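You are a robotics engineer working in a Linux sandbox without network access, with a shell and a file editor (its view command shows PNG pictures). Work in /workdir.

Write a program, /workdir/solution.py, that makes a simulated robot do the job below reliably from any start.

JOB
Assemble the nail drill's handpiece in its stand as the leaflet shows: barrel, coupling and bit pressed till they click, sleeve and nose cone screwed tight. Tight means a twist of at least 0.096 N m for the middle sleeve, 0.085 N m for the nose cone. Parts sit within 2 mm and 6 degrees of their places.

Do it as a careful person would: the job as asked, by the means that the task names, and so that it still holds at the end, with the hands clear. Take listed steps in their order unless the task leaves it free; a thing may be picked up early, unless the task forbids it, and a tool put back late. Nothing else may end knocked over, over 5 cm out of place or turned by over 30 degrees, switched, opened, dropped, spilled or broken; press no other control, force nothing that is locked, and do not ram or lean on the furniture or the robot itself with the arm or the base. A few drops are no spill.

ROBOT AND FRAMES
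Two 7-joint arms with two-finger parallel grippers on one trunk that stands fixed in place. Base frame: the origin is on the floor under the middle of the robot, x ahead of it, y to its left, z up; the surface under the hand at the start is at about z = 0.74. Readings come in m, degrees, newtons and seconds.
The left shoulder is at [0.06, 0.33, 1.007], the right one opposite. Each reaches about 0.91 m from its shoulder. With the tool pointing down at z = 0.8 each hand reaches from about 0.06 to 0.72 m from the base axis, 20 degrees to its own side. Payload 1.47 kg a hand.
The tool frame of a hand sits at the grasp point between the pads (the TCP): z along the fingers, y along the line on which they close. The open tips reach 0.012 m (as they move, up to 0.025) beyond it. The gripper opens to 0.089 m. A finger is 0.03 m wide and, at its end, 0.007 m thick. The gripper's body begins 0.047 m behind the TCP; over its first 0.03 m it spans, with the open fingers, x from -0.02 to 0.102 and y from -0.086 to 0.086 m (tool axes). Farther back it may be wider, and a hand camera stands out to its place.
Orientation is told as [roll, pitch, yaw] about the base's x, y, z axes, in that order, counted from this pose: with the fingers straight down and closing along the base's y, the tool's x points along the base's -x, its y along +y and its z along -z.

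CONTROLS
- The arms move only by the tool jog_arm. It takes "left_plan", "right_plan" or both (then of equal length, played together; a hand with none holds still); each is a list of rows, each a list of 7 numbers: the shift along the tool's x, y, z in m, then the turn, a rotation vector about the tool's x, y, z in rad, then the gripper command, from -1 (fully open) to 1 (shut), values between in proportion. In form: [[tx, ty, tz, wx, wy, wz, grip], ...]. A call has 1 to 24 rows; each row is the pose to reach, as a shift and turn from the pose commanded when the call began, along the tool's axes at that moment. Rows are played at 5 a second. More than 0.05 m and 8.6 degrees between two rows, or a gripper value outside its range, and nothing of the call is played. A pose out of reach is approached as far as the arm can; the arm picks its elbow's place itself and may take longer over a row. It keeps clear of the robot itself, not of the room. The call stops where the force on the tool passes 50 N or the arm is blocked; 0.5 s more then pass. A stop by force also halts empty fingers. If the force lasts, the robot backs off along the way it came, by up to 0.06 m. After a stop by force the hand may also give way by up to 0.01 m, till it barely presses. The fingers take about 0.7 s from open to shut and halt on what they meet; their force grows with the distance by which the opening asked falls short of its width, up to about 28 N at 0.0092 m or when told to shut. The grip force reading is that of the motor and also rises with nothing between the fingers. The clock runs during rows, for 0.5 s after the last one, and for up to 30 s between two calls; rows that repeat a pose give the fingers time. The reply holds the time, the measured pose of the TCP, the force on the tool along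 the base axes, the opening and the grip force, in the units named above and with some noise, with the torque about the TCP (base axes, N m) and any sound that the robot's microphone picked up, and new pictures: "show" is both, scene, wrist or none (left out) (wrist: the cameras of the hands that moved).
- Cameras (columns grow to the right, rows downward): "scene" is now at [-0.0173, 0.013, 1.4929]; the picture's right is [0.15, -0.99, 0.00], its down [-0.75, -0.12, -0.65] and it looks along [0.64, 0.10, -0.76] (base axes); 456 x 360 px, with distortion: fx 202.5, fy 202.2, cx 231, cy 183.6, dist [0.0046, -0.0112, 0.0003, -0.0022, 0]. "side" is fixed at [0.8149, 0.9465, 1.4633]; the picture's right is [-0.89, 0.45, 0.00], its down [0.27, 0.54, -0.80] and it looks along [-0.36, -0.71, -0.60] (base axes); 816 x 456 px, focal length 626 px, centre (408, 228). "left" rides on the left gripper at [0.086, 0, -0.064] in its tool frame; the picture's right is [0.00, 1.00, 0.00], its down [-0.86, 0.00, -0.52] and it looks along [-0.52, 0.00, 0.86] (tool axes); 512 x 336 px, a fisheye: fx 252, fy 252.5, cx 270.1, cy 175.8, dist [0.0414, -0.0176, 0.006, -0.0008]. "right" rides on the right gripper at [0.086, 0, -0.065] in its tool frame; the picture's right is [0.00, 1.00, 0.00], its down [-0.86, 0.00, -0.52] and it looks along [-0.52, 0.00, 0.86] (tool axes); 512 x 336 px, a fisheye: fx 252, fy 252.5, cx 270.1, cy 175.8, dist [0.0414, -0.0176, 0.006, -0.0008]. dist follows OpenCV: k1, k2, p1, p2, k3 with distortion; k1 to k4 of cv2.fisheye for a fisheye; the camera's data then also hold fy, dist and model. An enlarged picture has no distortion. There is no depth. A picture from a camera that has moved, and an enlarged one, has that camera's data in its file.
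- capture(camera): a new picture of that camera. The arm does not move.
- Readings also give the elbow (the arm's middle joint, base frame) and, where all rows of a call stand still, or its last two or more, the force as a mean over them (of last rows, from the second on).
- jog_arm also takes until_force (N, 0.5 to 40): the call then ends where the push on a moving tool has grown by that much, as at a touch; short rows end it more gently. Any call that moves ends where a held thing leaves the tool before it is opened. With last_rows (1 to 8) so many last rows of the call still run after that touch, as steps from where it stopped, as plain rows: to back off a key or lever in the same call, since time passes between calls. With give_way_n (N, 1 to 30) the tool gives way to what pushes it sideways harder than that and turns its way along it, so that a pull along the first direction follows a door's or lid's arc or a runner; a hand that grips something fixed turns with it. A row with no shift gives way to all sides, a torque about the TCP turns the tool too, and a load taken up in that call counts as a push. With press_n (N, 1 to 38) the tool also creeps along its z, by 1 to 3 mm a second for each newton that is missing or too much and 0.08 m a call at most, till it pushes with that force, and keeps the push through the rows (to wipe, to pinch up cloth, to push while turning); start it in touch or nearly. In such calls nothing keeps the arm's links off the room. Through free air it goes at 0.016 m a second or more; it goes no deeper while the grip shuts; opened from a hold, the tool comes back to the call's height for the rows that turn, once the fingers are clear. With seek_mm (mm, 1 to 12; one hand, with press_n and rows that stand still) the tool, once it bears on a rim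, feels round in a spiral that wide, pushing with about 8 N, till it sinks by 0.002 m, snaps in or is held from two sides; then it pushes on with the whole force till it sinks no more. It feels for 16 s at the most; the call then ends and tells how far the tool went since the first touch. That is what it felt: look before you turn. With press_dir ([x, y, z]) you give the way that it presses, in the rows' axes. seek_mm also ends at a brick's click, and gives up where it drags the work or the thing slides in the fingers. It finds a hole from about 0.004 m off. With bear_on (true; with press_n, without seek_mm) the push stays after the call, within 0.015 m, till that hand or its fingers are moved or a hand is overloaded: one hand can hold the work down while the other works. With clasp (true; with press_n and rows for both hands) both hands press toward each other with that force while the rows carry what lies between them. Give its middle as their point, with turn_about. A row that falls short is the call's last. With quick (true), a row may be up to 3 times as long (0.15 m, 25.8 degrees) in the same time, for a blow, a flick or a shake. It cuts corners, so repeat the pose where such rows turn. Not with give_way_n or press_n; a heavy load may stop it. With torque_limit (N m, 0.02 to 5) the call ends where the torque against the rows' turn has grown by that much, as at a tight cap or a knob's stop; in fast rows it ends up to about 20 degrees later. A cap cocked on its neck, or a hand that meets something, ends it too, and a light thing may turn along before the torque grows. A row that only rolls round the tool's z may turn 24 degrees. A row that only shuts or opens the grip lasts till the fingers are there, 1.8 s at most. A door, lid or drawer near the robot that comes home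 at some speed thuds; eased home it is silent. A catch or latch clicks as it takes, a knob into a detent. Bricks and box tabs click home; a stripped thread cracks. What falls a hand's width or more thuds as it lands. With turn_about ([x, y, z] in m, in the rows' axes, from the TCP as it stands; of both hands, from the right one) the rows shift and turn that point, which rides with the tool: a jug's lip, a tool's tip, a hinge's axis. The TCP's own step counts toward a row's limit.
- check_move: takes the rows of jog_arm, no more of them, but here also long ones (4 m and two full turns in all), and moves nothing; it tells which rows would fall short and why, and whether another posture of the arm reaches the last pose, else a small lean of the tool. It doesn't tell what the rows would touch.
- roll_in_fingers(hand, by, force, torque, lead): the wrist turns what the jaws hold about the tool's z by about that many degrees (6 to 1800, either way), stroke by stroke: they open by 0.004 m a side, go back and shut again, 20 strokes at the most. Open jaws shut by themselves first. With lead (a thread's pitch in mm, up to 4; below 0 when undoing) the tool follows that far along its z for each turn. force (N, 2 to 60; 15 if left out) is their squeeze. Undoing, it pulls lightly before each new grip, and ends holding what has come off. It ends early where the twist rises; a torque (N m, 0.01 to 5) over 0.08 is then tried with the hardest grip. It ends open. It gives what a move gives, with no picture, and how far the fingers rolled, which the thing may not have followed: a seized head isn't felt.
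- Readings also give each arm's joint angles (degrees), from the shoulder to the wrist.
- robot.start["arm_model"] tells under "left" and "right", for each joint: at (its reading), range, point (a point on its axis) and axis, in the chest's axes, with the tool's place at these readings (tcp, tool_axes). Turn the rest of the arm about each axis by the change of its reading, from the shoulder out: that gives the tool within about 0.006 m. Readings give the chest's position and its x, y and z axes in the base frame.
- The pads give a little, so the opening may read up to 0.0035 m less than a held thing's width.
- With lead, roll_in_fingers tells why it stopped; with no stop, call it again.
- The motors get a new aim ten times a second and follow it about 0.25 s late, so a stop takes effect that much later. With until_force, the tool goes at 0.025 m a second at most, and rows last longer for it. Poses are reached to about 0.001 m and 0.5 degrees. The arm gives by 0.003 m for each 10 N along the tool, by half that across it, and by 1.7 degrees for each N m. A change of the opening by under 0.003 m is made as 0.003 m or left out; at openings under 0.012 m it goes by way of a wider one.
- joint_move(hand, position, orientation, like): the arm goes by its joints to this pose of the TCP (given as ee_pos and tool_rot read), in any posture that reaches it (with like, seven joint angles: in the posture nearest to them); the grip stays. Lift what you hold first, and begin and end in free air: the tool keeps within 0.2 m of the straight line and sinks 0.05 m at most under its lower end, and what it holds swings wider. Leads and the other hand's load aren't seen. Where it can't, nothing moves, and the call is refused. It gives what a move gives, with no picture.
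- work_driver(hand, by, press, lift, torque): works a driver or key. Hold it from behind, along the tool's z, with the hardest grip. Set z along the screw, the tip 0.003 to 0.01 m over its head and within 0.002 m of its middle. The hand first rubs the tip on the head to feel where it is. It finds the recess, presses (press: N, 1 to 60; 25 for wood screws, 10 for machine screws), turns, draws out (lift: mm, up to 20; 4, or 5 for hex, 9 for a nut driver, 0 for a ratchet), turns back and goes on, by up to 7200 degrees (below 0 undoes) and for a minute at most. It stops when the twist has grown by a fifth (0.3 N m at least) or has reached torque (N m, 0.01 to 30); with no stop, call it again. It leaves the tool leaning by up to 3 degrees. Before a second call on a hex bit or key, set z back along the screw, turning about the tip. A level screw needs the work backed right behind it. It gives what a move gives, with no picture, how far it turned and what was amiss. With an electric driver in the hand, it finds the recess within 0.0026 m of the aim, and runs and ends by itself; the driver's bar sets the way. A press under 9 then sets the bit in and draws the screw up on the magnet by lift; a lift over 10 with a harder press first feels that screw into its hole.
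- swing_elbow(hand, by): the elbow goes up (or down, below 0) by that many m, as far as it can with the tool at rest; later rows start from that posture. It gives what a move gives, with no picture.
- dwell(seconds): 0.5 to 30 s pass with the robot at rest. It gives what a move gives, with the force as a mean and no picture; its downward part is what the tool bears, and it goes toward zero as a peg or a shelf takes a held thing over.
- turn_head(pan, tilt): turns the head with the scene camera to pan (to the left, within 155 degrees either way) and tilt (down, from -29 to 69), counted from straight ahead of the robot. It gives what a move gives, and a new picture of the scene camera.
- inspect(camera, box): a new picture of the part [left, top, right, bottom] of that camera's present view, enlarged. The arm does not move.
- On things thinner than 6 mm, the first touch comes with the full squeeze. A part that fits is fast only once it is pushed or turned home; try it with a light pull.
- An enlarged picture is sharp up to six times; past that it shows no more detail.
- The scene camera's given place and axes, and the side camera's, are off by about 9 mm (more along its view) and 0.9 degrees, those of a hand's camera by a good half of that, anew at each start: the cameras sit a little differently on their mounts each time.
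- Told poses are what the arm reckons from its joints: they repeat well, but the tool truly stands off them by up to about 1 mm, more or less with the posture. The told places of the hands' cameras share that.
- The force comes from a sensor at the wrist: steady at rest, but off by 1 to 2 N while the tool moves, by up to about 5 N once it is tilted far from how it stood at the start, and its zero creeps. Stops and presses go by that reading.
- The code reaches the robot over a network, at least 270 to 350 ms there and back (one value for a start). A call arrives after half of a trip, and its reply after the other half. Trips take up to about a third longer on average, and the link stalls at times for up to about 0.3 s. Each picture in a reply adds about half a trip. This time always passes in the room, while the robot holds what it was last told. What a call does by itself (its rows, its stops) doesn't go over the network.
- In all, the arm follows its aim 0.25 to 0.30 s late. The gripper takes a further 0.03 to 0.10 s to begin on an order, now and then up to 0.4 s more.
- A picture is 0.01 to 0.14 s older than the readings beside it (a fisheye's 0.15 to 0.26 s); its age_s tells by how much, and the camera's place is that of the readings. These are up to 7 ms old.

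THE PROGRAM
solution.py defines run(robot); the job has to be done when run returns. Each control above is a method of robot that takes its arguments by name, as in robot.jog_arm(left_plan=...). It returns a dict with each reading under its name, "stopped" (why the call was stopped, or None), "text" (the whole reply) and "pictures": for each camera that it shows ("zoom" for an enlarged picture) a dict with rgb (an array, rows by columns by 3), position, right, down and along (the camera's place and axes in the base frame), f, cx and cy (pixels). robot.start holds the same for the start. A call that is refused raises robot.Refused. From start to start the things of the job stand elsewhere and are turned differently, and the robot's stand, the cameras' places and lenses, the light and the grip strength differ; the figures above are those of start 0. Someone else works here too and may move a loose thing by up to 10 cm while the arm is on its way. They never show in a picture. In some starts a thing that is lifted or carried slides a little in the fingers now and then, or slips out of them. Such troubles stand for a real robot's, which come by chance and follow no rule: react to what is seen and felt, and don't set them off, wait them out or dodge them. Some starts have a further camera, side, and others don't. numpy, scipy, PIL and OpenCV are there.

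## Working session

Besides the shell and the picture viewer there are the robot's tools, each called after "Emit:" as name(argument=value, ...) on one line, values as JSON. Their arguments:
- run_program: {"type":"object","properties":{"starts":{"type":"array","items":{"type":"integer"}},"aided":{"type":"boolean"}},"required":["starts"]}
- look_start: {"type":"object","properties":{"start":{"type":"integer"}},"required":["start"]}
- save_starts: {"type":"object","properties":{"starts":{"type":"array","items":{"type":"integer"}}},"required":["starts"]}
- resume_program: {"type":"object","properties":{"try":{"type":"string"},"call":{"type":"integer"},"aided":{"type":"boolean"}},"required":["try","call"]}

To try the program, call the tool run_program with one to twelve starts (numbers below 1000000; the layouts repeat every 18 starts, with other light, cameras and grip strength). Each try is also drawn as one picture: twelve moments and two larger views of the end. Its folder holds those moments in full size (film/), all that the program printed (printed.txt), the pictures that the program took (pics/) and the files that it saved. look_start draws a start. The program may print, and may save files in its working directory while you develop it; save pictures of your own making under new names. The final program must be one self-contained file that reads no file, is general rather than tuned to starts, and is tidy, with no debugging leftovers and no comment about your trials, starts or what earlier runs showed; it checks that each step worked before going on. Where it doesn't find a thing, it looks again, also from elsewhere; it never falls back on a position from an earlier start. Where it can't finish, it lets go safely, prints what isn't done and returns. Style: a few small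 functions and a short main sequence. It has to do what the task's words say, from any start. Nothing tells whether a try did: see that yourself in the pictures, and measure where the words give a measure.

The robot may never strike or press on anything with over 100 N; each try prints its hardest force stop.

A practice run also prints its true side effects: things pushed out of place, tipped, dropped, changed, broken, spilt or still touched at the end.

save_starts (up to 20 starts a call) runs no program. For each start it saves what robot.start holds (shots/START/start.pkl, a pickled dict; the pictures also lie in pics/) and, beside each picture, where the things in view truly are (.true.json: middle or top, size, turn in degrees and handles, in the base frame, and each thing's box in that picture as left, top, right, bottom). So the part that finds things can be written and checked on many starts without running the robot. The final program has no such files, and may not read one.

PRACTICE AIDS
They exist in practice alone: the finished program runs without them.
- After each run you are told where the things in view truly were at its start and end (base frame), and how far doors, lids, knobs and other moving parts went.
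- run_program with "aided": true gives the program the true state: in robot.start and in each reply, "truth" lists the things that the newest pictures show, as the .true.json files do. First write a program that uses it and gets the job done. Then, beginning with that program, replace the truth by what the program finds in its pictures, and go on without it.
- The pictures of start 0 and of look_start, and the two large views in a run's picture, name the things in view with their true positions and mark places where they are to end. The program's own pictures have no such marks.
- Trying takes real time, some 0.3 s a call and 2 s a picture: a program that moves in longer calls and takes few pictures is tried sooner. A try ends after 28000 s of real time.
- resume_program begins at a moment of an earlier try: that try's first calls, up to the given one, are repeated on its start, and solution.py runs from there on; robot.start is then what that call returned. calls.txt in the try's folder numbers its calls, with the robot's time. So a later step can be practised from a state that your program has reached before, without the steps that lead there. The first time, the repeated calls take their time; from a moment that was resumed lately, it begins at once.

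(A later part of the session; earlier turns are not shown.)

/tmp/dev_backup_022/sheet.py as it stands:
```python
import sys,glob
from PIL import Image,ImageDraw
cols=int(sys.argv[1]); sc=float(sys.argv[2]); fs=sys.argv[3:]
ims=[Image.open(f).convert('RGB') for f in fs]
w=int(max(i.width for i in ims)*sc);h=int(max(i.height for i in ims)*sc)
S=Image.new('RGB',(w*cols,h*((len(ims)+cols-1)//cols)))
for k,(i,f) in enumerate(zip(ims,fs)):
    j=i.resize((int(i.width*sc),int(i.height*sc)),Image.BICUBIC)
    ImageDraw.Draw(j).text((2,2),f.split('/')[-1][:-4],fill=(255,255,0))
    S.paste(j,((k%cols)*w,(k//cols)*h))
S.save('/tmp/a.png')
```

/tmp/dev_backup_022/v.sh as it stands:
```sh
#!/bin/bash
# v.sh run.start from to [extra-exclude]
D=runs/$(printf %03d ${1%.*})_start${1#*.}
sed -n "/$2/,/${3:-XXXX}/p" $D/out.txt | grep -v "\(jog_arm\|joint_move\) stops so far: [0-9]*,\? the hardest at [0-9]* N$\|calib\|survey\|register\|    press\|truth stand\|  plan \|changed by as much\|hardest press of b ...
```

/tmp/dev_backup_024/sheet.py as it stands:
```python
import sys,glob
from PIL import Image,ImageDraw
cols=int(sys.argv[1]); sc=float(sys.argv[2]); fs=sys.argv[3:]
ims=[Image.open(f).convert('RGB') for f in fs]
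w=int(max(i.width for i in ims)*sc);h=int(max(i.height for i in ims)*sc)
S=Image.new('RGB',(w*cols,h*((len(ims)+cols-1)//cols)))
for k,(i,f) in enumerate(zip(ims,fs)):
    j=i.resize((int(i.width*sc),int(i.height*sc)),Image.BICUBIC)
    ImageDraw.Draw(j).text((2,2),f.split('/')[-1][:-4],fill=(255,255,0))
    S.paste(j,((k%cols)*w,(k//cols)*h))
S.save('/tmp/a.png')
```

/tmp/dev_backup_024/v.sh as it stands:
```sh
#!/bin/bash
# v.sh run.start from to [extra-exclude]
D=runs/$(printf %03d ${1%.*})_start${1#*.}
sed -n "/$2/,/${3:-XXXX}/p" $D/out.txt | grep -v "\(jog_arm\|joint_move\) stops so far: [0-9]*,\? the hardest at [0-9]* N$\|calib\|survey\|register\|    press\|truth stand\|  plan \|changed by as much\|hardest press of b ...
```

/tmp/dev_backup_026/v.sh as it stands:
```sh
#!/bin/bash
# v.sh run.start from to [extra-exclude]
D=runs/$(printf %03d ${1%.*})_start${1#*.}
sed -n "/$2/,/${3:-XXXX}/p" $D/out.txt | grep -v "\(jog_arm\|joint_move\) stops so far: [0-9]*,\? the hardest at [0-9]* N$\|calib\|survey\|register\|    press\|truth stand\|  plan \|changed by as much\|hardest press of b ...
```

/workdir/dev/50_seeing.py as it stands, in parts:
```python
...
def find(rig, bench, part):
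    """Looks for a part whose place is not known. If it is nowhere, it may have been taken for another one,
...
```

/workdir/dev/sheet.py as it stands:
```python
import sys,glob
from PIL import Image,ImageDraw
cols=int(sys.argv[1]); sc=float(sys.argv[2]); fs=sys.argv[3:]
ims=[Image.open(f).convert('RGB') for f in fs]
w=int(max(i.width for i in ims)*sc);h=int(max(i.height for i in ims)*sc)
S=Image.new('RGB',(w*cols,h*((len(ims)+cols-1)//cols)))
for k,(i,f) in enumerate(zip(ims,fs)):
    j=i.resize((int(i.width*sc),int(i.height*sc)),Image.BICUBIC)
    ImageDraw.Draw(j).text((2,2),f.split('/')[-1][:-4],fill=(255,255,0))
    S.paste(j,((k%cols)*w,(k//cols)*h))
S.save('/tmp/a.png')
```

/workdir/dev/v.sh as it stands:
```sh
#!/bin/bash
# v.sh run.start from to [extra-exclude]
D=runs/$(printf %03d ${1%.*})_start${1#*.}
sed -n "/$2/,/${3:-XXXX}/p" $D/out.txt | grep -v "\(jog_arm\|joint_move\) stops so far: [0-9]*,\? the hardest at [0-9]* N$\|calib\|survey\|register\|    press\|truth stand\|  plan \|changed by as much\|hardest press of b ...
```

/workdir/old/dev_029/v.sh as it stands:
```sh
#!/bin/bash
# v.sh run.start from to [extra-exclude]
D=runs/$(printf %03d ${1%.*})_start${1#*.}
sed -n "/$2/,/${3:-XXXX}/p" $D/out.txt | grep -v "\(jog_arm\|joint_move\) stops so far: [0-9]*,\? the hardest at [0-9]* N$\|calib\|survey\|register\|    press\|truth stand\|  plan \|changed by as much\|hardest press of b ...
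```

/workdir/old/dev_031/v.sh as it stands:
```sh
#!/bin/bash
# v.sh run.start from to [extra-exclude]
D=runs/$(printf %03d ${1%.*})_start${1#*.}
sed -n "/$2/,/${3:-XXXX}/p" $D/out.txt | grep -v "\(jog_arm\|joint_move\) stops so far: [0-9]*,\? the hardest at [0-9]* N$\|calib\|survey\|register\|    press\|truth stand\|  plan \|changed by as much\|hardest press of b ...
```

Emit:
run_program(starts=[108,109,110,111,112,113,114,115,116,117,118,119], aided=true)

```text
start 108: the program ran to its end; ended at 1580 s after 625 calls; force stops 0; side effects: none; picture: runs/034_start108/film.png
truly, at the start (base frame, m): handpiece stand middle [0.652, 0.15, 0.772], turned -90.0 degrees; drill motor middle [0.617, 0.354, 0.783], turned -39.0 degrees; ball bearing middle [0.692, 0.05, 0.76], turned -90.0 degrees; chuck spindle middle [0.692, -0.015, 0.777], turned -90.0 degrees; lock ring middle [0.735, -0.118, 0.758], turned -78.0 degrees; handpiece barrel middle [0.698, 0.413, 0.762], turned -119.0 degrees; shaft coupling middle [0.735, 0.124, 0.755], turned -99.0 degrees; middle sleeve middle [0.75, 0.228, 0.761], turned -5.0 degrees; nose cone middle [0.699, -0.158, 0.752], turned 168.0 degrees; carbide barrel bit middle [0.606, -0.05, 0.769], turned -90.0 degrees; handpiece lesson board middle [0.642, 0.15, 0.755], turned -90.0 degrees
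truly, at the end (base frame, m): handpiece stand middle [0.652, 0.15, 0.772], turned -90.0 degrees; drill motor middle [0.652, 0.15, 0.814], turned -66.0 degrees; ball bearing middle [0.653, 0.149, 0.886], turned -156.0 degrees; chuck spindle middle [0.652, 0.15, 0.88], turned -128.0 degrees; lock ring middle [0.653, 0.149, 0.868], turned -13.0 degrees; handpiece barrel middle [0.652, 0.15, 0.797], turned 80.0 degrees; shaft coupling middle [0.652, 0.149, 0.848], turned 96.0 degrees; middle sleeve middle [0.652, 0.149, 0.852], turned 107.0 degrees; nose cone middle [0.653, 0.149, 0.892], turned 172.0 degrees; carbide barrel bit middle [0.652, 0.149, 0.914], turned -97.0 degrees
The handpiece is assembled.

start 109: the program ran to its end; ended at 1547 s after 602 calls; force stops 0; side effects: none; picture: runs/034_start109/film.png
truly, at the start (base frame, m): handpiece stand middle [0.663, -0.072, 0.772], turned 0.0 degrees; drill motor middle [0.687, 0.243, 0.774], turned 158.0 degrees; ball bearing middle [0.652, -0.154, 0.76], turned -90.0 degrees; chuck spindle middle [0.652, -0.219, 0.777], turned -90.0 degrees; lock ring middle [0.52, -0.078, 0.758], turned -144.0 degrees; handpiece barrel middle [0.638, 0.285, 0.753], turned 66.0 degrees; shaft coupling middle [0.73, 0.013, 0.746], turned 35.0 degrees; middle sleeve middle [0.609, 0.056, 0.763], turned -47.0 degrees; nose cone middle [0.435, -0.159, 0.751], turned -82.0 degrees; carbide barrel bit middle [0.566, -0.253, 0.769], turned -90.0 degrees; handpiece lesson board middle [0.603, -0.053, 0.755], turned -90.0 degrees
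truly, at the end (base frame, m): handpiece stand middle [0.663, -0.072, 0.772], turned 0.0 degrees; drill motor middle [0.662, -0.072, 0.813], turned 146.0 degrees; ball bearing middle [0.662, -0.072, 0.886], turned -23.0 degrees; chuck spindle middle [0.662, -0.072, 0.879], turned -58.0 degrees; lock ring middle [0.662, -0.072, 0.868], turned 40.0 degrees; handpiece barrel middle [0.663, -0.072, 0.797], turned 125.0 degrees; shaft coupling middle [0.662, -0.072, 0.848], turned -26.0 degrees; middle sleeve middle [0.662, -0.072, 0.852], turned -121.0 degrees; nose cone middle [0.662, -0.072, 0.892], turned 125.0 degrees; carbide barrel bit middle [0.662, -0.072, 0.913], turned 117.0 degrees; pink t-shirt middle [0.699, -0.467, 0.784], its own corners (two of the hem, then the upper outer ends) [[0.605, -0.475, 0.743], [0.709, -0.449, 0.742], [0.618, -0.596, 0.752], [0.63, -0.408, 0.741]], the middle of its top edge [0.809, -0.499, 0.745], 12% lying open
The handpiece is assembled.

start 110: the program ran to its end; ended at 1576 s after 610 calls; force stops 0; side effects: none; picture: runs/034_start110/film.png
truly, at the start (base frame, m): handpiece stand middle [0.602, 0.0, 0.772], turned -90.0 degrees; drill motor middle [0.619, 0.225, 0.783], turned -112.0 degrees; ball bearing middle [0.642, -0.1, 0.76], turned -90.0 degrees; chuck spindle middle [0.642, -0.165, 0.777], turned -90.0 degrees; lock ring middle [0.508, -0.165, 0.758], turned 18.0 degrees; handpiece barrel middle [0.631, 0.323, 0.753], turned -16.0 degrees; shaft coupling middle [0.705, 0.022, 0.749], turned 15.0 degrees; middle sleeve middle [0.71, 0.077, 0.753], turned 11.0 degrees; nose cone middle [0.51, -0.017, 0.763], turned 140.0 degrees; carbide barrel bit middle [0.556, -0.2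, 0.769], turned -90.0 degrees; handpiece lesson board middle [0.592, 0.0, 0.755], turned -90.0 degrees
truly, at the end (base frame, m): handpiece stand middle [0.602, 0.0, 0.772], turned -90.0 degrees; drill motor middle [0.602, 0.0, 0.813], turned -140.0 degrees; ball bearing middle [0.602, 0.0, 0.887], turned -71.0 degrees; chuck spindle middle [0.602, 0.0, 0.88], turned -66.0 degrees; lock ring middle [0.602, 0.0, 0.868], turned 35.0 degrees; handpiece barrel middle [0.602, 0.0, 0.797], turned -89.0 degrees; shaft coupling middle [0.602, 0.0, 0.848], turned 65.0 degrees; middle sleeve middle [0.602, 0.0, 0.852], turned 31.0 degrees; nose cone middle [0.602, 0.0, 0.892], turned 151.0 degrees; carbide barrel bit middle [0.602, 0.0, 0.915], turned 161.0 degrees; pink t-shirt middle [0.699, -0.417, 0.784], its own corners (two of the hem, then the upper outer ends) [[0.605, -0.425, 0.743], [0.709, -0.399, 0.742], [0.618, -0.546, 0.752], [0.63, -0.358, 0.741]], the middle of its top edge [0.809, -0.449, 0.745], 12% lying open
Trouble: a part slipped out of the fingers.
The handpiece is assembled.

start 111: the program ran to its end; ended at 1603 s after 630 calls; force stops 0; side effects: none; picture: runs/034_start111/film.png
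truly, at the start (base frame, m): handpiece stand middle [0.596, 0.09, 0.772], turned -17.0 degrees; drill motor middle [0.667, 0.329, 0.783], turned 143.0 degrees; ball bearing middle [0.642, -0.05, 0.76], turned -90.0 degrees; chuck spindle middle [0.642, -0.115, 0.777], turned -90.0 degrees; lock ring middle [0.583, -0.238, 0.754], turned 37.0 degrees; handpiece barrel middle [0.544, 0.398, 0.753], turned 150.0 degrees; shaft coupling middle [0.601, 0.273, 0.755], turned 90.0 degrees; middle sleeve middle [0.737, 0.113, 0.753], turned 14.0 degrees; nose cone middle [0.674, -0.182, 0.763], turned 34.0 degrees; carbide barrel bit middle [0.556, -0.15, 0.769], turned -90.0 degrees; pink t-shirt middle [0.699, -0.367, 0.784], its own corners (two of the hem, then the upper outer ends) [[0.605, -0.375, 0.743], [0.709, -0.349, 0.742], [0.618, -0.496, 0.752], [0.63, -0.308, 0.741]], the middle of its top edge [0.809, -0.399, 0.745], 12% lying open; handpiece lesson board middle [0.592, 0.05, 0.755], turned -90.0 degrees
truly, at the end (base frame, m): handpiece stand middle [0.596, 0.09, 0.772], turned -17.0 degrees; drill motor middle [0.596, 0.09, 0.814], turned -44.0 degrees; ball bearing middle [0.596, 0.089, 0.886], turned -84.0 degrees; chuck spindle middle [0.596, 0.089, 0.879], turned -64.0 degrees; lock ring middle [0.596, 0.089, 0.868], turned -143.0 degrees; handpiece barrel middle [0.596, 0.09, 0.797], turned 69.0 degrees; shaft coupling middle [0.596, 0.089, 0.848], turned 148.0 degrees; middle sleeve middle [0.596, 0.09, 0.852], turned -70.0 degrees; nose cone middle [0.596, 0.089, 0.892], turned 82.0 degrees; carbide barrel bit middle [0.596, 0.089, 0.914], turned -92.0 degrees; pink t-shirt middle [0.699, -0.367, 0.784], its own corners (two of the hem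, then the upper outer ends) [[0.605, -0.375, 0.743], [0.709, -0.349, 0.742], [0.618, -0.496, 0.752], [0.63, -0.308, 0.741]], the middle of its top edge [0.809, -0.399, 0.745], 12% lying open
Trouble: a part slipped out of the fingers.
The handpiece is assembled.

start 112: the program ran to its end; ended at 1506 s after 597 calls; force stops 0; side effects: none; picture: runs/034_start112/film.png
truly, at the start (base frame, m): handpiece stand middle [0.63, -0.005, 0.772], turned -14.0 degrees; drill motor middle [0.673, 0.331, 0.774], turned 31.0 degrees; ball bearing middle [0.642, -0.1, 0.76], turned -90.0 degrees; chuck spindle middle [0.642, -0.165, 0.777], turned -90.0 degrees; lock ring middle [0.62, -0.29, 0.754], turned 91.0 degrees; handpiece barrel middle [0.668, 0.277, 0.762], turned -139.0 degrees; shaft coupling middle [0.706, 0.19, 0.746], turned -162.0 degrees; middle sleeve middle [0.601, 0.224, 0.762], turned 150.0 degrees; nose cone middle [0.505, 0.035, 0.763], turned -122.0 degrees; carbide barrel bit middle [0.556, -0.2, 0.769], turned -90.0 degrees; handpiece lesson board middle [0.592, 0.0, 0.755], turned -90.0 degrees; pink t-shirt middle [0.699, -0.417, 0.784], its own corners (two of the hem, then the upper outer ends) [[0.605, -0.425, 0.743], [0.709, -0.399, 0.742], [0.618, -0.546, 0.752], [0.63, -0.358, 0.741]], the middle of its top edge [0.809, -0.449, 0.745], 12% lying open
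truly, at the end (base frame, m): handpiece stand middle [0.63, -0.005, 0.772], turned -14.0 degrees; drill motor middle [0.63, -0.005, 0.814], turned 10.0 degrees; ball bearing middle [0.631, -0.004, 0.886], turned -66.0 degrees; chuck spindle middle [0.631, -0.005, 0.88], turned -83.0 degrees; lock ring middle [0.631, -0.004, 0.868], turned -119.0 degrees; handpiece barrel middle [0.63, -0.005, 0.797], turned 109.0 degrees; shaft coupling middle [0.631, -0.005, 0.848], turned -123.0 degrees; middle sleeve middle [0.631, -0.004, 0.852], turned 172.0 degrees; nose cone middle [0.631, -0.004, 0.892], turned -128.0 degrees; carbide barrel bit middle [0.631, -0.005, 0.915], turned 160.0 degrees; pink t-shirt middle [0.699, -0.417, 0.784], its own corners (two of the hem, then the upper outer ends) [[0.605, -0.425, 0.743], [0.709, -0.399, 0.742], [0.618, -0.546, 0.752], [0.63, -0.358, 0.741]], the middle of its top edge [0.809, -0.449, 0.745], 12% lying open
Trouble: the middle sleeve is not where it was.
The handpiece is assembled.

start 113: the program ran to its end; ended at 1557 s after 630 calls; force stops 0; side effects: none; picture: runs/034_start113/film.png
truly, at the start (base frame, m): handpiece stand middle [0.618, 0.033, 0.772], turned 17.0 degrees; drill motor middle [0.548, 0.19, 0.783], turned 145.0 degrees; ball bearing middle [0.643, -0.099, 0.76], turned -89.0 degrees; chuck spindle middle [0.642, -0.164, 0.777], turned -90.0 degrees; lock ring middle [0.639, -0.276, 0.758], turned 98.0 degrees; handpiece barrel middle [0.79, 0.264, 0.753], turned -10.0 degrees; shaft coupling middle [0.588, -0.075, 0.755], turned 174.0 degrees; middle sleeve middle [0.679, 0.172, 0.763], turned -73.0 degrees; nose cone middle [0.572, -0.169, 0.763], turned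 165.0 degrees; carbide barrel bit middle [0.559, -0.199, 0.769], turned -89.0 degrees
truly, at the end (base frame, m): handpiece stand middle [0.618, 0.033, 0.772], turned 16.0 degrees; drill motor middle [0.618, 0.033, 0.813], turned 111.0 degrees; ball bearing middle [0.618, 0.032, 0.886], turned -101.0 degrees; chuck spindle middle [0.618, 0.032, 0.879], turned -72.0 degrees; lock ring middle [0.618, 0.032, 0.868], turned 157.0 degrees; handpiece barrel middle [0.618, 0.033, 0.797], turned 38.0 degrees; shaft coupling middle [0.618, 0.033, 0.848], turned 117.0 degrees; middle sleeve middle [0.618, 0.033, 0.852], turned 103.0 degrees; nose cone middle [0.618, 0.033, 0.892], turned -5.0 degrees; carbide barrel bit middle [0.618, 0.032, 0.913], turned -86.0 degrees; pink t-shirt middle [0.699, -0.417, 0.784], its own corners (two of the hem, then the upper outer ends) [[0.605, -0.425, 0.743], [0.709, -0.399, 0.742], [0.618, -0.546, 0.752], [0.63, -0.358, 0.741]], the middle of its top edge [0.809, -0.449, 0.745], 12% lying open
Trouble: the barrel is not where it was.
The handpiece is assembled.

start 114: the program ran to its end; ended at 2375 s after 979 calls; force stops 0; side effects: none; picture: runs/034_start114/film.png
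truly, at the start (base frame, m): handpiece stand middle [0.602, 0.1, 0.772], turned -90.0 degrees; drill motor middle [0.685, 0.341, 0.783], turned -26.0 degrees; ball bearing middle [0.642, 0.0, 0.76], turned -90.0 degrees; chuck spindle middle [0.642, -0.065, 0.777], turned -90.0 degrees; lock ring middle [0.509, 0.005, 0.758], turned -91.0 degrees; handpiece barrel middle [0.597, 0.369, 0.762], turned 13.0 degrees; shaft coupling middle [0.715, 0.08, 0.746], turned 26.0 degrees; middle sleeve middle [0.716, 0.167, 0.754], turned 14.0 degrees; nose cone middle [0.726, -0.145, 0.751], turned -40.0 degrees; carbide barrel bit middle [0.556, -0.1, 0.769], turned -90.0 degrees; pink t-shirt middle [0.699, -0.317, 0.784], its own corners (two of the hem, then the upper outer ends) [[0.605, -0.325, 0.743], [0.709, -0.299, 0.742], [0.618, -0.446, 0.752], [0.63, -0.258, 0.741]], the middle of its top edge [0.809, -0.349, 0.745], 12% lying open; handpiece lesson board middle [0.592, 0.1, 0.755], turned -90.0 degrees
truly, at the end (base frame, m): handpiece stand middle [0.601, 0.1, 0.772], turned -90.0 degrees; drill motor middle [0.601, 0.1, 0.813], turned -88.0 degrees; ball bearing middle [0.601, 0.1, 0.886], turned -70.0 degrees; chuck spindle middle [0.601, 0.1, 0.879], turned -114.0 degrees; lock ring middle [0.601, 0.1, 0.868], turned -65.0 degrees; handpiece barrel middle [0.601, 0.1, 0.797], turned 114.0 degrees; shaft coupling middle [0.601, 0.1, 0.848], turned 95.0 degrees; middle sleeve middle [0.601, 0.1, 0.852], turned 62.0 degrees; nose cone middle [0.601, 0.1, 0.892], turned -116.0 degrees; carbide barrel bit middle [0.601, 0.1, 0.914], turned -69.0 degrees; pink t-shirt middle [0.699, -0.317, 0.784], its own corners (two of the hem, then the upper outer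 ends) [[0.605, -0.325, 0.743], [0.709, -0.299, 0.742], [0.618, -0.446, 0.752], [0.63, -0.258, 0.741]], the middle of its top edge [0.809, -0.349, 0.745], 12% lying open
Trouble: the coupling was not made out from above.
Trouble: the coupling was not made out from above.
Trouble: the coupling was not made out from above.
Trouble: the coupling was not made out from above.
Trouble: the coupling was not made out from above.
Trouble: the coupling was not made out from above.
The handpiece is assembled.

start 115: the program ran to its end; ended at 1573 s after 639 calls; force stops 0; side effects: none; picture: runs/034_start115/film.png
truly, at the start (base frame, m): handpiece stand middle [0.602, 0.05, 0.772], turned -90.0 degrees; drill motor middle [0.542, 0.307, 0.783], turned 3.0 degrees; ball bearing middle [0.642, -0.05, 0.76], turned -90.0 degrees; chuck spindle middle [0.642, -0.115, 0.777], turned -90.0 degrees; lock ring middle [0.535, -0.12, 0.758], turned 6.0 degrees; handpiece barrel middle [0.658, 0.351, 0.753], turned 13.0 degrees; shaft coupling middle [0.707, 0.149, 0.746], turned -95.0 degrees; middle sleeve middle [0.618, 0.241, 0.763], turned -86.0 degrees; nose cone middle [0.577, 0.19, 0.763], turned -147.0 degrees; carbide barrel bit middle [0.556, -0.15, 0.769], turned -90.0 degrees; handpiece lesson board middle [0.592, 0.05, 0.755], turned -90.0 degrees; pink t-shirt middle [0.699, -0.367, 0.784], its own corners (two of the hem, then the upper outer ends) [[0.605, -0.375, 0.743], [0.709, -0.349, 0.742], [0.618, -0.496, 0.752], [0.63, -0.308, 0.741]], the middle of its top edge [0.809, -0.399, 0.745], 12% lying open
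truly, at the end (base frame, m): handpiece stand middle [0.602, 0.05, 0.772], turned -90.0 degrees; drill motor middle [0.602, 0.05, 0.813], turned -44.0 degrees; ball bearing middle [0.602, 0.05, 0.886], turned -79.0 degrees; chuck spindle middle [0.603, 0.05, 0.88], turned -75.0 degrees; lock ring middle [0.602, 0.05, 0.868], turned 17.0 degrees; handpiece barrel middle [0.602, 0.05, 0.797], turned 116.0 degrees; shaft coupling middle [0.602, 0.05, 0.848], turned 114.0 degrees; middle sleeve middle [0.602, 0.05, 0.852], turned -172.0 degrees; nose cone middle [0.602, 0.05, 0.892], turned -138.0 degrees; carbide barrel bit middle [0.603, 0.05, 0.915], turned -77.0 degrees; pink t-shirt middle [0.699, -0.367, 0.784], its own corners (two of the hem, then the upper outer ends) [[0.605, -0.375, 0.743], [0.709, -0.349, 0.742], [0.618, -0.496, 0.752], [0.63, -0.308, 0.741]], the middle of its top edge [0.809, -0.399, 0.745], 12% lying open
Trouble: a part slipped out of the fingers.
Trouble: the bearing is not home.
The handpiece is assembled.

start 116: the program ran to its end; ended at 1600 s after 652 calls; force stops 0; side effects: none; picture: runs/034_start116/film.png
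truly, at the start (base frame, m): handpiece stand middle [0.652, 0.05, 0.772], turned -90.0 degrees; drill motor middle [0.769, 0.372, 0.774], turned -132.0 degrees; ball bearing middle [0.692, -0.05, 0.76], turned -90.0 degrees; chuck spindle middle [0.692, -0.115, 0.777], turned -90.0 degrees; lock ring middle [0.591, -0.098, 0.758], turned 143.0 degrees; handpiece barrel middle [0.637, 0.328, 0.762], turned -111.0 degrees; shaft coupling middle [0.649, -0.055, 0.755], turned -65.0 degrees; middle sleeve middle [0.649, 0.17, 0.763], turned -39.0 degrees; nose cone middle [0.608, -0.043, 0.763], turned 113.0 degrees; carbide barrel bit middle [0.606, -0.15, 0.769], turned -90.0 degrees; pink t-shirt middle [0.749, -0.367, 0.784], its own corners (two of the hem, then the upper outer ends) [[0.655, -0.375, 0.743], [0.759, -0.349, 0.742], [0.668, -0.496, 0.752], [0.68, -0.308, 0.741]], the middle of its top edge [0.859, -0.399, 0.745], 12% lying open; handpiece lesson board middle [0.642, 0.05, 0.755], turned -90.0 degrees
truly, at the end (base frame, m): handpiece stand middle [0.652, 0.05, 0.772], turned -90.0 degrees; drill motor middle [0.652, 0.05, 0.813], turned -161.0 degrees; ball bearing middle [0.652, 0.05, 0.886], turned -58.0 degrees; chuck spindle middle [0.652, 0.05, 0.88], turned -65.0 degrees; lock ring middle [0.652, 0.05, 0.868], turned 138.0 degrees; handpiece barrel middle [0.652, 0.05, 0.797], turned 87.0 degrees; shaft coupling middle [0.652, 0.05, 0.848], turned 79.0 degrees; middle sleeve middle [0.652, 0.05, 0.852], turned -162.0 degrees; nose cone middle [0.652, 0.05, 0.892], turned 116.0 degrees; carbide barrel bit middle [0.652, 0.05, 0.915], turned -55.0 degrees
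Trouble: the coupling is upside down.
The handpiece is assembled.

start 117: the program ran to its end; ended at 1550 s after 609 calls; force stops 0; side effects: none; picture: runs/034_start117/film.png
truly, at the start (base frame, m): handpiece stand middle [0.608, 0.002, 0.772], turned -89.0 degrees; drill motor middle [0.613, 0.349, 0.774], turned -151.0 degrees; ball bearing middle [0.649, -0.098, 0.76], turned -89.0 degrees; chuck spindle middle [0.649, -0.163, 0.777], turned -89.0 degrees; lock ring middle [0.52, -0.095, 0.758], turned -14.0 degrees; handpiece barrel middle [0.54, 0.2, 0.762], turned 96.0 degrees; shaft coupling middle [0.622, 0.139, 0.755], turned -138.0 degrees; middle sleeve middle [0.683, 0.168, 0.763], turned -79.0 degrees; nose cone middle [0.533, -0.178, 0.763], turned -166.0 degrees; carbide barrel bit middle [0.564, -0.199, 0.769], turned -89.0 degrees; handpiece lesson board middle [0.598, 0.002, 0.755], turned -89.0 degrees; pink t-shirt middle [0.699, -0.417, 0.784], its own corners (two of the hem, then the upper outer ends) [[0.605, -0.425, 0.743], [0.709, -0.399, 0.742], [0.618, -0.546, 0.752], [0.63, -0.358, 0.741]], the middle of its top edge [0.809, -0.449, 0.745], 12% lying open
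truly, at the end (base frame, m): handpiece stand middle [0.608, 0.002, 0.772], turned -89.0 degrees; drill motor middle [0.608, 0.002, 0.813], turned 146.0 degrees; ball bearing middle [0.608, 0.002, 0.886], turned -52.0 degrees; chuck spindle middle [0.607, 0.002, 0.88], turned -76.0 degrees; lock ring middle [0.608, 0.002, 0.868], turned -35.0 degrees; handpiece barrel middle [0.608, 0.002, 0.797], turned -132.0 degrees; shaft coupling middle [0.608, 0.002, 0.848], turned 91.0 degrees; middle sleeve middle [0.608, 0.002, 0.852], turned 109.0 degrees; nose cone middle [0.608, 0.002, 0.892], turned 74.0 degrees; carbide barrel bit middle [0.607, 0.002, 0.915], turned 164.0 degrees; pink t-shirt middle [0.699, -0.417, 0.784], its own corners (two of the hem, then the upper outer ends) [[0.605, -0.425, 0.743], [0.709, -0.399, 0.742], [0.618, -0.546, 0.752], [0.63, -0.358, 0.741]], the middle of its top edge [0.809, -0.449, 0.745], 12% lying open
Trouble: a part slipped out of the fingers.
The handpiece is assembled.

start 118: the program ran to its end; ended at 1523 s after 618 calls; force stops 0; side effects: none; picture: runs/034_start118/film.png
truly, at the start (base frame, m): handpiece stand middle [0.602, 0.0, 0.772], turned -90.0 degrees; drill motor middle [0.603, 0.226, 0.783], turned 144.0 degrees; ball bearing middle [0.642, -0.1, 0.76], turned -90.0 degrees; chuck spindle middle [0.642, -0.165, 0.777], turned -90.0 degrees; lock ring middle [0.687, -0.237, 0.758], turned -131.0 degrees; handpiece barrel middle [0.705, 0.356, 0.753], turned -100.0 degrees; shaft coupling middle [0.706, 0.204, 0.746], turned -74.0 degrees; middle sleeve middle [0.611, 0.136, 0.763], turned -103.0 degrees; nose cone middle [0.66, -0.31, 0.752], turned -3.0 degrees;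 carbide barrel bit middle [0.556, -0.2, 0.769], turned -90.0 degrees; handpiece lesson board middle [0.592, 0.0, 0.755], turned -90.0 degrees; pink t-shirt middle [0.699, -0.417, 0.784], its own corners (two of the hem, then the upper outer ends) [[0.605, -0.425, 0.743], [0.709, -0.399, 0.742], [0.618, -0.546, 0.752], [0.63, -0.358, 0.741]], the middle of its top edge [0.809, -0.449, 0.745], 12% lying open; leaflet middle [0.85, 0.084, 0.873], turned -94.0 degrees
truly, at the end (base frame, m): handpiece stand middle [0.602, 0.0, 0.772], turned -90.0 degrees; drill motor middle [0.602, 0.001, 0.813], turned 90.0 degrees; ball bearing middle [0.603, 0.001, 0.886], turned -83.0 degrees; chuck spindle middle [0.602, 0.0, 0.88], turned -87.0 degrees; lock ring middle [0.602, 0.0, 0.868], turned -93.0 degrees; handpiece barrel middle [0.602, 0.0, 0.797], turned 169.0 degrees; shaft coupling middle [0.602, 0.001, 0.848], turned 72.0 degrees; middle sleeve middle [0.602, 0.001, 0.852], turned -162.0 degrees; nose cone middle [0.603, 0.001, 0.892], turned 34.0 degrees; carbide barrel bit middle [0.602, 0.0, 0.914], turned 162.0 degrees; pink t-shirt middle [0.699, -0.417, 0.784], its own corners (two of the hem, then the upper outer ends) [[0.605, -0.425, 0.743], [0.709, -0.399, 0.742], [0.618, -0.546, 0.752], [0.63, -0.358, 0.741]], the middle of its top edge [0.809, -0.449, 0.745], 12% lying open
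The handpiece is assembled.

start 119: the program ran to its end; ended at 1578 s after 628 calls; force stops 0; side effects: none; picture: runs/034_start119/film.png
truly, at the start (base frame, m): handpiece stand middle [0.634, -0.057, 0.772], turned -115.0 degrees; drill motor middle [0.596, 0.269, 0.774], turned 41.0 degrees; ball bearing middle [0.642, -0.15, 0.76], turned -90.0 degrees; chuck spindle middle [0.642, -0.215, 0.777], turned -90.0 degrees; lock ring middle [0.634, -0.317, 0.758], turned 20.0 degrees; handpiece barrel middle [0.764, 0.16, 0.753], turned 141.0 degrees; shaft coupling middle [0.71, 0.076, 0.746], turned -142.0 degrees; middle sleeve middle [0.597, 0.101, 0.763], turned 162.0 degrees; nose cone middle [0.528, -0.234, 0.763], turned 95.0 degrees; carbide barrel bit middle [0.556, -0.25, 0.769], turned -90.0 degrees; handpiece lesson board middle [0.592, -0.05, 0.755], turned -90.0 degrees; pink t-shirt middle [0.699, -0.467, 0.784], its own corners (two of the hem, then the upper outer ends) [[0.605, -0.475, 0.743], [0.709, -0.449, 0.742], [0.618, -0.596, 0.752], [0.63, -0.408, 0.741]], the middle of its top edge [0.809, -0.499, 0.745], 12% lying open
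truly, at the end (base frame, m): handpiece stand middle [0.634, -0.057, 0.772], turned -115.0 degrees; drill motor middle [0.634, -0.057, 0.813], turned -27.0 degrees; ball bearing middle [0.634, -0.057, 0.886], turned -67.0 degrees; chuck spindle middle [0.634, -0.057, 0.88], turned -47.0 degrees; lock ring middle [0.634, -0.057, 0.868], turned -169.0 degrees; handpiece barrel middle [0.634, -0.057, 0.797], turned -48.0 degrees; shaft coupling middle [0.634, -0.057, 0.848], turned 173.0 degrees; middle sleeve middle [0.634, -0.057, 0.852], turned 126.0 degrees; nose cone middle [0.634, -0.057, 0.892], turned -6.0 degrees; carbide barrel bit middle [0.633, -0.057, 0.915], turned 153.0 degrees; pink t-shirt middle [0.699, -0.467, 0.784], its own corners (two of the hem, then the upper outer ends) [[0.605, -0.475, 0.743], [0.709, -0.449, 0.742], [0.618, -0.596, 0.752], [0.63, -0.408, 0.741]], the middle of its top edge [0.809, -0.499, 0.745], 12% lying open
Trouble: the fingers missed the coupling.
The handpiece is assembled.
```

```bash
cd /workdir; cp -r dev old/dev_034; W=170 dev/v.sh 34.114 "done motor" "done coupling" "plan\|register" | head -90; ls runs/034_start114/d_*coupling*
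```

```text
== checkpoint 225 done motor t 575.0
grasp left 0.021 [[-0.661 -0.751 0.0] [0.015 0.017 0.021]] staged
last look 0.618 [0.115 0.288 0.146] 0.526
at grasp [0.258 -0.015 -0.506] [0.0 -0.3 0.1] None
closed 0.012 27.6 [0.2 -0.4 0.3]
lifted 0.012 [0.1 -0.5 -0.4]
put down [0.756 -0.141 0.485] [-0.2 0.2 0.4]
examine right [0.413 -0.040 0.755] coupling 0.688
#248 found coupling 0.52 alt 0.10 flip 0.47 err 2.0 tilt 90/90 [0.415 -0.044 0.745] [-1.0 -0.01 -0.0]
grasp left 0.021 [[-0.334 0.943 0.0] [0.007 -0.021 0.021]] direct
last look 0.615 [-0.791 0.661 -0.930] 0.403
at grasp [0.353 0.351 0.142] [0.4 -0.5 0.3] None
closed 0.012 27.9 [0.2 -0.3 0.2]
lifted 0.012 [-0.1 0.0 0.5]
foot [0.002 0.000 0.110] 0.501
foot [-0.021 0.060 -0.116] 0.327
held [1.101 1.023 0.401] tilt 2.155 score [0.43 0.43 0.43 0.43] off [0.822 -0.133]
poised [-0.159 -0.690 97.8] [-0.6 -0.1 0.2]
lowered to [0.004 -0.850 94.0] [0.1 -0.3 0.7]
truth coupling [0.602 0.101 0.855] yaw 87.0 tilt 2 [0.846 0.864]
wiggled to [0.144 -0.945 93.8] [0.2 0.5 3.8]
truth coupling [0.602 0.101 0.855] yaw 87.0 tilt 2 [0.846 0.864]
lowered to [0.809 -1.027 93.0] [0.3 -0.5 1.2]
truth coupling [0.602 0.1 0.854] yaw 87.0 tilt 2 [0.845 0.863]
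held [-0.425 0.434 0.081] tilt 1.482 score [0.42 0.42 0.42 0.42] off [0.383 -0.593]
checked 93.1
truth coupling [0.601 0.101 0.854] yaw 87.0 tilt 2 [0.845 0.863]
lowered to [1.160 -1.169 92.8] [0.8 0.5 2.2]
truth coupling [0.602 0.1 0.854] yaw 87.0 tilt 2 [0.845 0.863]
held [-0.252 0.694 0.462] tilt 0.536 score [0.41 0.41 0.41 0.41] off [0.174 -0.199]
checked 93.1
truth coupling [0.6 0.1 0.854] yaw 87.0 tilt 2 [0.845 0.864]
lowered to [0.764 -0.532 92.7] [0.7 -0.1 1.9]
truth coupling [0.601 0.1 0.854] yaw 87.0 tilt 2 [0.845 0.863]
held [-0.451 -0.088 0.590] tilt 0.515 score [0.53 0.53 0.53 0.53] off [-0.134 -0.337]
checked 93.5
truth coupling [0.6 0.1 0.854] yaw 87.0 tilt 2 [0.845 0.863]
measured [-1.951 -0.877 93.7] tilt 2.378 0.337
truth coupling [0.52 0.238 0.755] yaw 30.0 tilt 90 [0.748 0.762]
over left [1.511 -0.985 1.949] 32.5 0.035 -35.3 [240.0 0.0]
TROUBLE the coupling was not made out from above
truth coupling [0.52 0.238 0.755] yaw 30.0 tilt 90 [0.748 0.762]
over left [1.941 -1.370 1.373] 30.9 0.033 -35.9 [240.0 0.0]
TROUBLE the coupling was not made out from above
truth coupling [0.52 0.238 0.755] yaw 30.0 tilt 90 [0.748 0.762]
over left [3.022 -2.467 1.940] 32.0 0.073 24.0 [180.0 0.0]
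TROUBLE the coupling was not made out from above
truth coupling [0.52 0.238 0.755] yaw 30.0 tilt 90 [0.748 0.762]
loosen 0.036 [0.073 -3.813 16.2] [0.015 0.383 -0.923]
examine left [0.602 0.1 0.782] nose cone 0.258
#381 found nose cone 0.09 alt 0.06 flip 0.07 err 301.0 tilt 67/107 [0.579 0.115 0.786] [-0.14 -0.91 0.38]
examine left [0.509 0.117 0.758] nose cone 0.177
#389 found spindle 0.00 alt 0.12 flip 0.14 err 267.9 tilt 90/0 [0.494 0.157 0.755] [0.0 1.0 -0.0]
examine left [0.506 0.039 0.758] nose cone 0.197
#395 found nose cone 0.15 alt 0.10 flip 0.13 err 315.7 tilt 65/107 [0.492 0.066 0.77] [-0.9 -0.11 0.42]
examine left [0.612 0.198 0.758] bearing 0.247
#403 found nose cone 0.08 alt 0.08 flip 0.06 err 339.6 tilt 77/107 [0.614 0.175 0.772] [0.07 -0.97 0.22]
examine left [0.508 0.144 0.758] nose cone 0.202
#409 found nose cone 0.18 alt 0.15 flip 0.20 err 396.7 tilt 60/107 [0.485 0.17 0.764] [-0.87 -0.02 0.5]
examine left [0.612 0.003 0.758] bearing 0.248
#417 found bearing 0.11 alt 0.08 flip 0.05 err 30.2 tilt 106/0 [0.615 0.014 0.756] [0.96 0.03 -0.28]
examine left [0.508 0.178 0.758] nose cone 0.196
#423 found nose cone 0.23 alt 0.12 flip 0.19 err 395.4 tilt 123/107 [0.5 0.18 0.761] [0.84 0.01 -0.55]
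examine right [0.612 -0.046 0.758] bearing 0.321
#432 found nose cone 0.07 alt 0.09 flip 0.06 err 171.1 tilt 76/107 [0.608 -0.023 0.769] [0.61 0.76 0.23]
examine right [0.531 -0.032 0.758] middle sleeve 0.116
examine left [0.612 0.257 0.758] nose cone 0.118
examine left [0.527 0.229 0.758] coupling 0.670
#454 found coupling 0.56 alt 0.09 flip 0.49 err 1.5 tilt 90/90 [0.521 0.238 0.756] [0.5 -0.87 -0.0]
grasp left 0.021 [[-0.019 -1.0 0.0] [0.0 0.022 0.021]] direct
last look 0.641 [-0.182 0.514 -0.717] 0.309
at grasp [-0.130 -0.118 -0.148] [0.3 0.6 0.1] None
closed 0.012 27.8 [0.2 0.4 0.1]
lifted 0.012 [0.1 0.6 0.5]
foot [-0.018 -0.006 -0.011] 0.432
foot [0.097 -0.270 0.538] 0.326
held [1.442 -0.383 0.808] tilt 2.117 score [0.39 0.39 0.39 0.39] off [1.690 -0.131]
poised [-0.503 -0.120 97.6] [0.0 0.2 0.3]
lowered to [0.797 -0.380 94.1] [0.0 0.5 1.1]
truth coupling [0.601 0.099 0.855] yaw 105.0 tilt 2 [0.846 0.864]
wiggled to [0.449 -0.219 94.0] [-0.6 0.7 4.9]
truth coupling [0.601 0.1 0.855] yaw 105.0 tilt 2 [0.846 0.864]
lowered to [1.104 0.044 92.7] [0.7 -0.1 1.4]
truth coupling [0.601 0.1 0.854] yaw 105.0 tilt 2 [0.845 0.863]
held [-1.395 0.621 0.047] tilt 2.355 score [0.41 0.41 0.41 0.41] off [-0.291 0.665]
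checked 92.8
truth coupling [0.6 0.1 0.854] yaw 105.0 tilt 2 [0.845 0.863]
measured [1.061 0.077 86.2] tilt 0.487 0.289
truth coupling [0.459 0.13 0.749] yaw 126.0 tilt 0 [0.74 0.758]
over left [1.341 0.793 2.369] 38.2 0.078 -35.0 [240.0 0.0]
runs/034_start114/d_230_pick_coupling.jpg
runs/034_start114/d_254_pick_coupling.jpg
runs/034_start114/d_272_insert_coupling.jpg
runs/034_start114/d_289_insert_coupling.jpg
runs/034_start114/d_298_insert_coupling.jpg
runs/034_start114/d_307_insert_coupling.jpg
runs/034_start114/d_310_measure_coupling.jpg
runs/034_start114/d_321_over_coupling.jpg
runs/034_start114/d_327_over_coupling.jpg
runs/034_start114/d_371_over_coupling.jpg
runs/034_start114/d_459_pick_coupling.jpg
runs/034_start114/d_477_insert_coupling.jpg
runs/034_start114/d_490_insert_coupling.jpg
runs/034_start114/d_493_measure_coupling.jpg
runs/034_start114/d_504_over_coupling.jpg
runs/034_start114/d_510_over_coupling.jpg
runs/034_start114/d_554_over_coupling.jpg
runs/034_start114/d_573_pick_coupling.jpg
runs/034_start114/d_591_insert_coupling.jpg
runs/034_start114/d_607_insert_coupling.jpg
runs/034_start114/d_615_insert_coupling.jpg
runs/034_start114/d_623_insert_coupling.jpg
runs/034_start114/d_626_measure_coupling.jpg
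runs/034_start114/d_635_over_coupling.jpg
runs/034_start114/d_652_measure_coupling.jpg
```

```bash
cd /workdir && W=170 dev/v.sh 34.114 "done motor" "done coupling" "plan\|register\|examine\|found" | tail -42; cat dev/v.sh; rm -f /tmp/a.png; cd runs/034_start114; python3 ../../dev/sheet.py 2 0.6 d_307_insert_coupling.jpg d_310_measure_coupling.jpg d_490_insert_coupling.jpg d_493_measure_coupling.jpg d_623_insert_coupling.jpg d_626_measure_coupling.jpg
```

```text
truth coupling [0.459 0.13 0.749] yaw 126.0 tilt 0 [0.74 0.758]
over left [0.109 -2.152 2.838] 33.1 0.101 24.7 [180.0 0.0]
TROUBLE the coupling was not made out from above
truth coupling [0.459 0.13 0.749] yaw 126.0 tilt 0 [0.74 0.758]
loosen 0.042 [0.878 -7.354 18.2] [-0.003 0.372 -0.928]
grasp left 0.021 [[-0.0 0.0 -1.0] [-0.0 0.0 0.032]] direct
last look 0.510 [-0.360 -0.230 -0.276] 1.372
at grasp [0.140 0.317 -0.132] [0.0 0.4 0.7] None
closed 0.012 27.7 [-0.1 0.7 0.8]
lifted 0.012 [-0.4 0.5 0.1]
foot [-0.000 -0.000 0.381] 0.426
foot [0.066 -0.000 -0.194] 0.379
held [0.849 -0.365 0.001] tilt 0.187 score [0.43 0.43 0.43 0.43] off [0.937 -0.673]
poised [-0.063 0.226 98.7] [0.1 0.8 1.2]
lowered to [1.098 -0.354 93.6] [-0.1 0.5 0.7]
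truth coupling [0.602 0.1 0.855] yaw 104.0 tilt 1 [0.846 0.864]
wiggled to [0.638 -0.352 93.7] [0.2 1.0 5.1]
truth coupling [0.601 0.1 0.855] yaw 104.0 tilt 1 [0.846 0.864]
lowered to [1.277 -0.495 93.1] [0.8 0.5 1.2]
truth coupling [0.602 0.1 0.854] yaw 104.0 tilt 1 [0.845 0.863]
held [-0.751 0.335 0.228] tilt 0.531 score [0.4 0.41 0.41 0.4] off [0.525 -0.159]
checked 93.3
truth coupling [0.601 0.101 0.854] yaw 104.0 tilt 1 [0.845 0.863]
lowered to [1.325 -0.739 93.2] [0.4 0.8 2.4]
truth coupling [0.602 0.1 0.854] yaw 104.0 tilt 1 [0.845 0.863]
held [0.498 0.344 -0.169] tilt 0.337 score [0.29 0.29 0.35 0.34] off [1.824 -0.394]
checked 93.1
truth coupling [0.601 0.101 0.855] yaw 104.0 tilt 1 [0.846 0.864]
lowered to [2.765 -1.518 92.2] [0.3 0.9 1.8]
truth coupling [0.602 0.1 0.854] yaw 104.0 tilt 1 [0.845 0.863]
held [-3.101 1.853 -5.680] tilt 0.516 score [0.28 0.31 0.38 0.31] off [-0.336 0.335]
checked 86.5
truth coupling [0.601 0.101 0.855] yaw 104.0 tilt 1 [0.846 0.864]
measured [2.522 2.427 95.6] tilt 5.276 0.559
truth coupling [0.6 0.1 0.856] yaw 104.0 tilt 5 [0.847 0.866]
over left [-0.855 0.676 0.553] 5.551 0.412 -5.8 [210.0 0.0]
off centre [-0.062 0.136] 0.337
#647 jog_arm heard: snap
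released [6.449 -1.405 20.3] [1.258 -0.193 15.0]
measured [-0.622 -1.507 85.3] tilt 2.691 0.549
truth coupling [0.601 0.1 0.848] yaw 104.0 tilt 0 [0.839 0.857]
== checkpoint 652 done coupling t 1525.9
#!/bin/bash
# v.sh run.start from to [extra-exclude]
D=runs/$(printf %03d ${1%.*})_start${1#*.}
sed -n "/$2/,/${3:-XXXX}/p" $D/out.txt | grep -v "\(jog_arm\|joint_move\) stops so far: [0-9]*,\? the hardest at [0-9]* N$\|calib\|survey\|register\|    press\|truth stand\|  plan \|changed by as much\|hardest press of base, trunk or arm so far: [0-9]* N\( | stops so far: [0-9]*\)\?$\|ZZZ${4:+\|$4}" | sed -E 's/([0-9]\.[0-9]{3})[0-9]+/\1/g; s/([0-9]{2}\.[0-9])[0-9]+/\1/g; s/, / /g; s/^ *[0-9]+ +//' | cut -c1-${W:-120}
```

View /tmp/a.png

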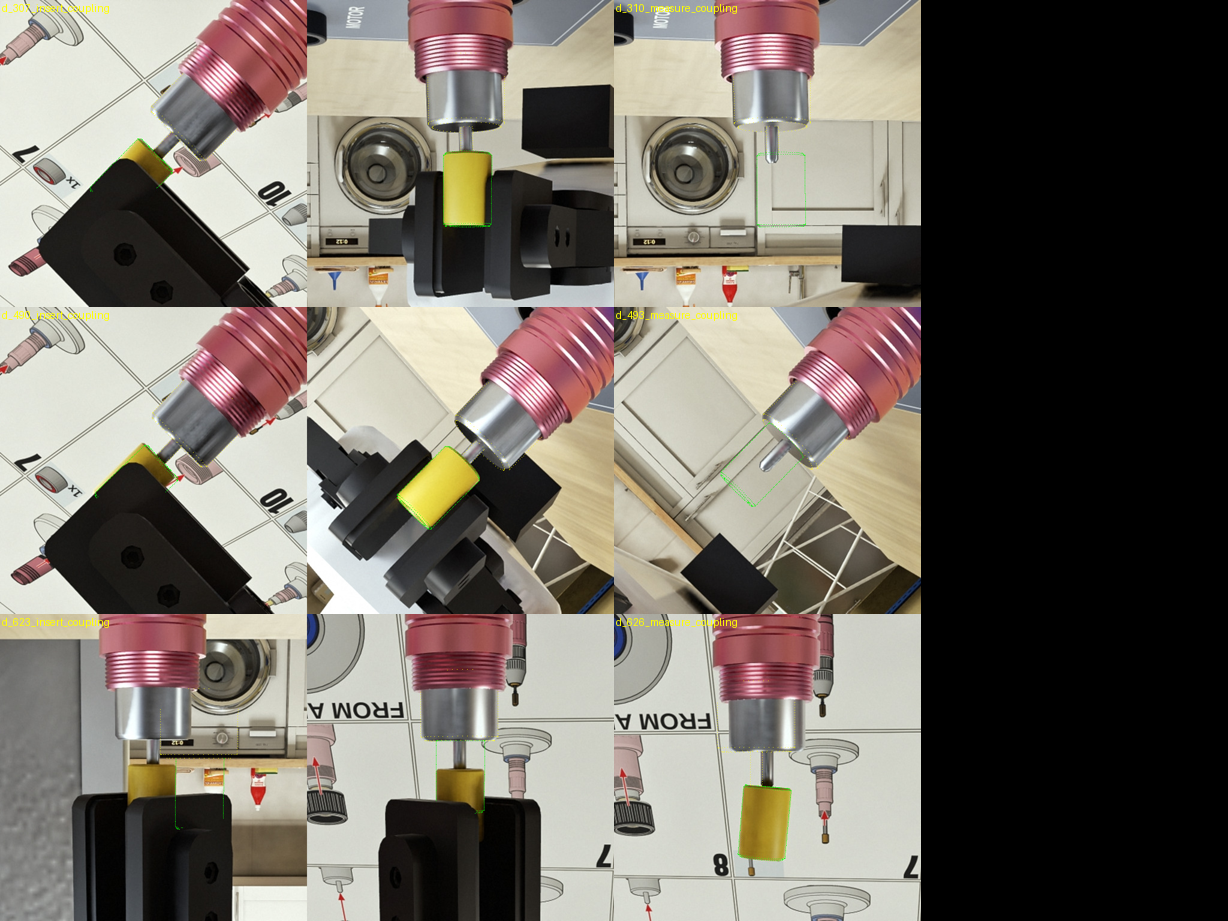

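```bash
cd /workdir && cat /tmp/tab.py; cat > /tmp/tab2.py <<'EOF'
import re,sys,glob
name=sys.argv[1]; prev={'coupling':'motor','bit':'nose cone','barrel':None,'bearing':'middle sleeve'}[name]
for run in sys.argv[2:]:
  for d in sorted(glob.glob('runs/%03d_start*'%int(run)),key=lambda d:int(d.split('start')[1])):
    t=open(d+'/out.txt').read()
    i=t.find('done '+prev) if prev else t.find('searched'); j=t.find('done '+name)
    if i<0: continue
    out=[];F=[]
    for l in t[i:j].split('\n'):
        nums=[float(x) for x in re.findall(r'-?\d+\.\d+(?:e-?\d+)?',l)]
        if 'poised' in l: out.append('|')
        elif 'lowered to' in l: out.append('L%.1f'%nums[2])
        elif 'wiggled to' in l: out.append('W%.1f'%nums[2])
        elif 'checked' in l: out.append('C%.1f'%nums[0])
        elif 'measured' in l: out.append('M%.1f/%.0f'%(nums[2],nums[3]))
        elif '   press ' in l: F.append(nums[5])
        elif 'released' in l: out.append('P%.0f'%max(F+[0])); F=[]
        elif 'heard' in l: out.append('*')
        elif 'TROUBLE' in l: out.append('T')
    print(d[5:],' '.join(out))
EOF
python3 /tmp/tab2.py coupling 29 31 32 34
```

```text
import glob,re,sys
part=sys.argv[1]; L={'barrel':60,'motor':69,'coupling':18,'middle sleeve':66,'bearing':8,'spindle':56,'lock ring':18,'nose cone':29,'bit':40}
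order=list(L); prev='searched' if part=='barrel' else 'done '+order[order.index(part)-1]
for d in sorted(sum((glob.glob('/workdir/runs/%03d_start*'%int(r)) for r in sys.argv[2:]),[])):
    s=open(d+'/out.txt').read()
    if prev not in s: continue
    s=s.split(prev)[1].split('done '+part)[0]; out=[]; lines=s.split('\n'); pr=None
    for i,l in enumerate(lines):
        m=re.search(r'(lowered|wiggled|hopped|measured)(?: to)? \[(.*?)\]',l)
        if 'poised' in l: out.append('|')
        if 'TROUBLE' in l: out.append('T')
        if 'heard' in l: out.append('*')
        if '  over ' in l: out.append('P')
        if m:
            t=re.search(r'truth (.*?) \[(.*?)\] yaw \S+ tilt (\d+)',lines[i+1])
            out.append('%s%.1f'%(m[1][0],float(m[2].split(',')[2]))+('(%.0f%s)'%(float(t[2].split(',')[2])*1e3-752-L[t[1]]/2,'/'+t[3] if int(t[3])>3 else '') if t else ''))
    print(d.split('/')[-1].replace('_start','.'),' '.join(out[:16]))
029_start54 | L93.3 W93.0 L91.1 C91.3 M91.3/1 * P19 M86.6/1
029_start57 | L94.3 W94.0 L92.4 C93.0 L91.3 C91.5 M91.4/1 * P30 M86.3/1
029_start60 | L92.7 L91.9 C93.6 L91.3 C91.6 M91.5/2 * P26 M85.1/0
029_start61 | L93.3 W93.2 L91.2 C92.1 M92.1/1 * P24 M84.8/1
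029_start62 | L93.7 W92.9 L90.8 C92.2 M92.2/1 * P28 M85.6/1
029_start64 | L93.6 W93.7 L92.0 C91.9 M92.0/0 * P23 M84.7/1
029_start66 | L93.0 W92.8 L90.9 C92.1 M92.2/0 * P22 M86.5/3
029_start67 | L92.7 L91.5 C91.9 M91.9/3 * P20 M86.7/3
029_start68 | L93.0 L91.7 C92.1 M92.2/1 * P21 M85.8/1
029_start69 | L95.0 W93.9 L91.9 C93.3 L91.2 C92.0 M91.5/2 * P25 M86.7/2
029_start70 | L95.0 W94.1 L93.0 C93.1 L89.5 M90.6/1 T T T T * T T T T
029_start71 | L93.7 W93.5 L91.0 C91.5 M91.5/0 * P23 M86.5/3
031_start73 | L93.5 W92.8 L90.4 C91.1 M91.1/1 * P18 M86.2/1
031_start74 T T | L92.4 L91.2 C91.1 M92.0/1 * P17 M86.5/2
031_start76 | L94.4 W94.0 L92.1 C92.0 M92.1/0 * P23 M86.8/1
031_start77 | L93.2 W93.0 L91.0 C91.2 M91.0/1 * P18 M86.4/2
031_start79 | L93.5 W93.3 L91.2 C91.8 M91.8/2 * P19 M86.3/1Traceback (most recent call last):
  File "/tmp/tab2.py", line 15, in <module>
    elif 'measured' in l: out.append('M%.1f/%.0f'%(nums[2],nums[3]))
                                                   ~~~~^^^
IndexError: list index out of range
```

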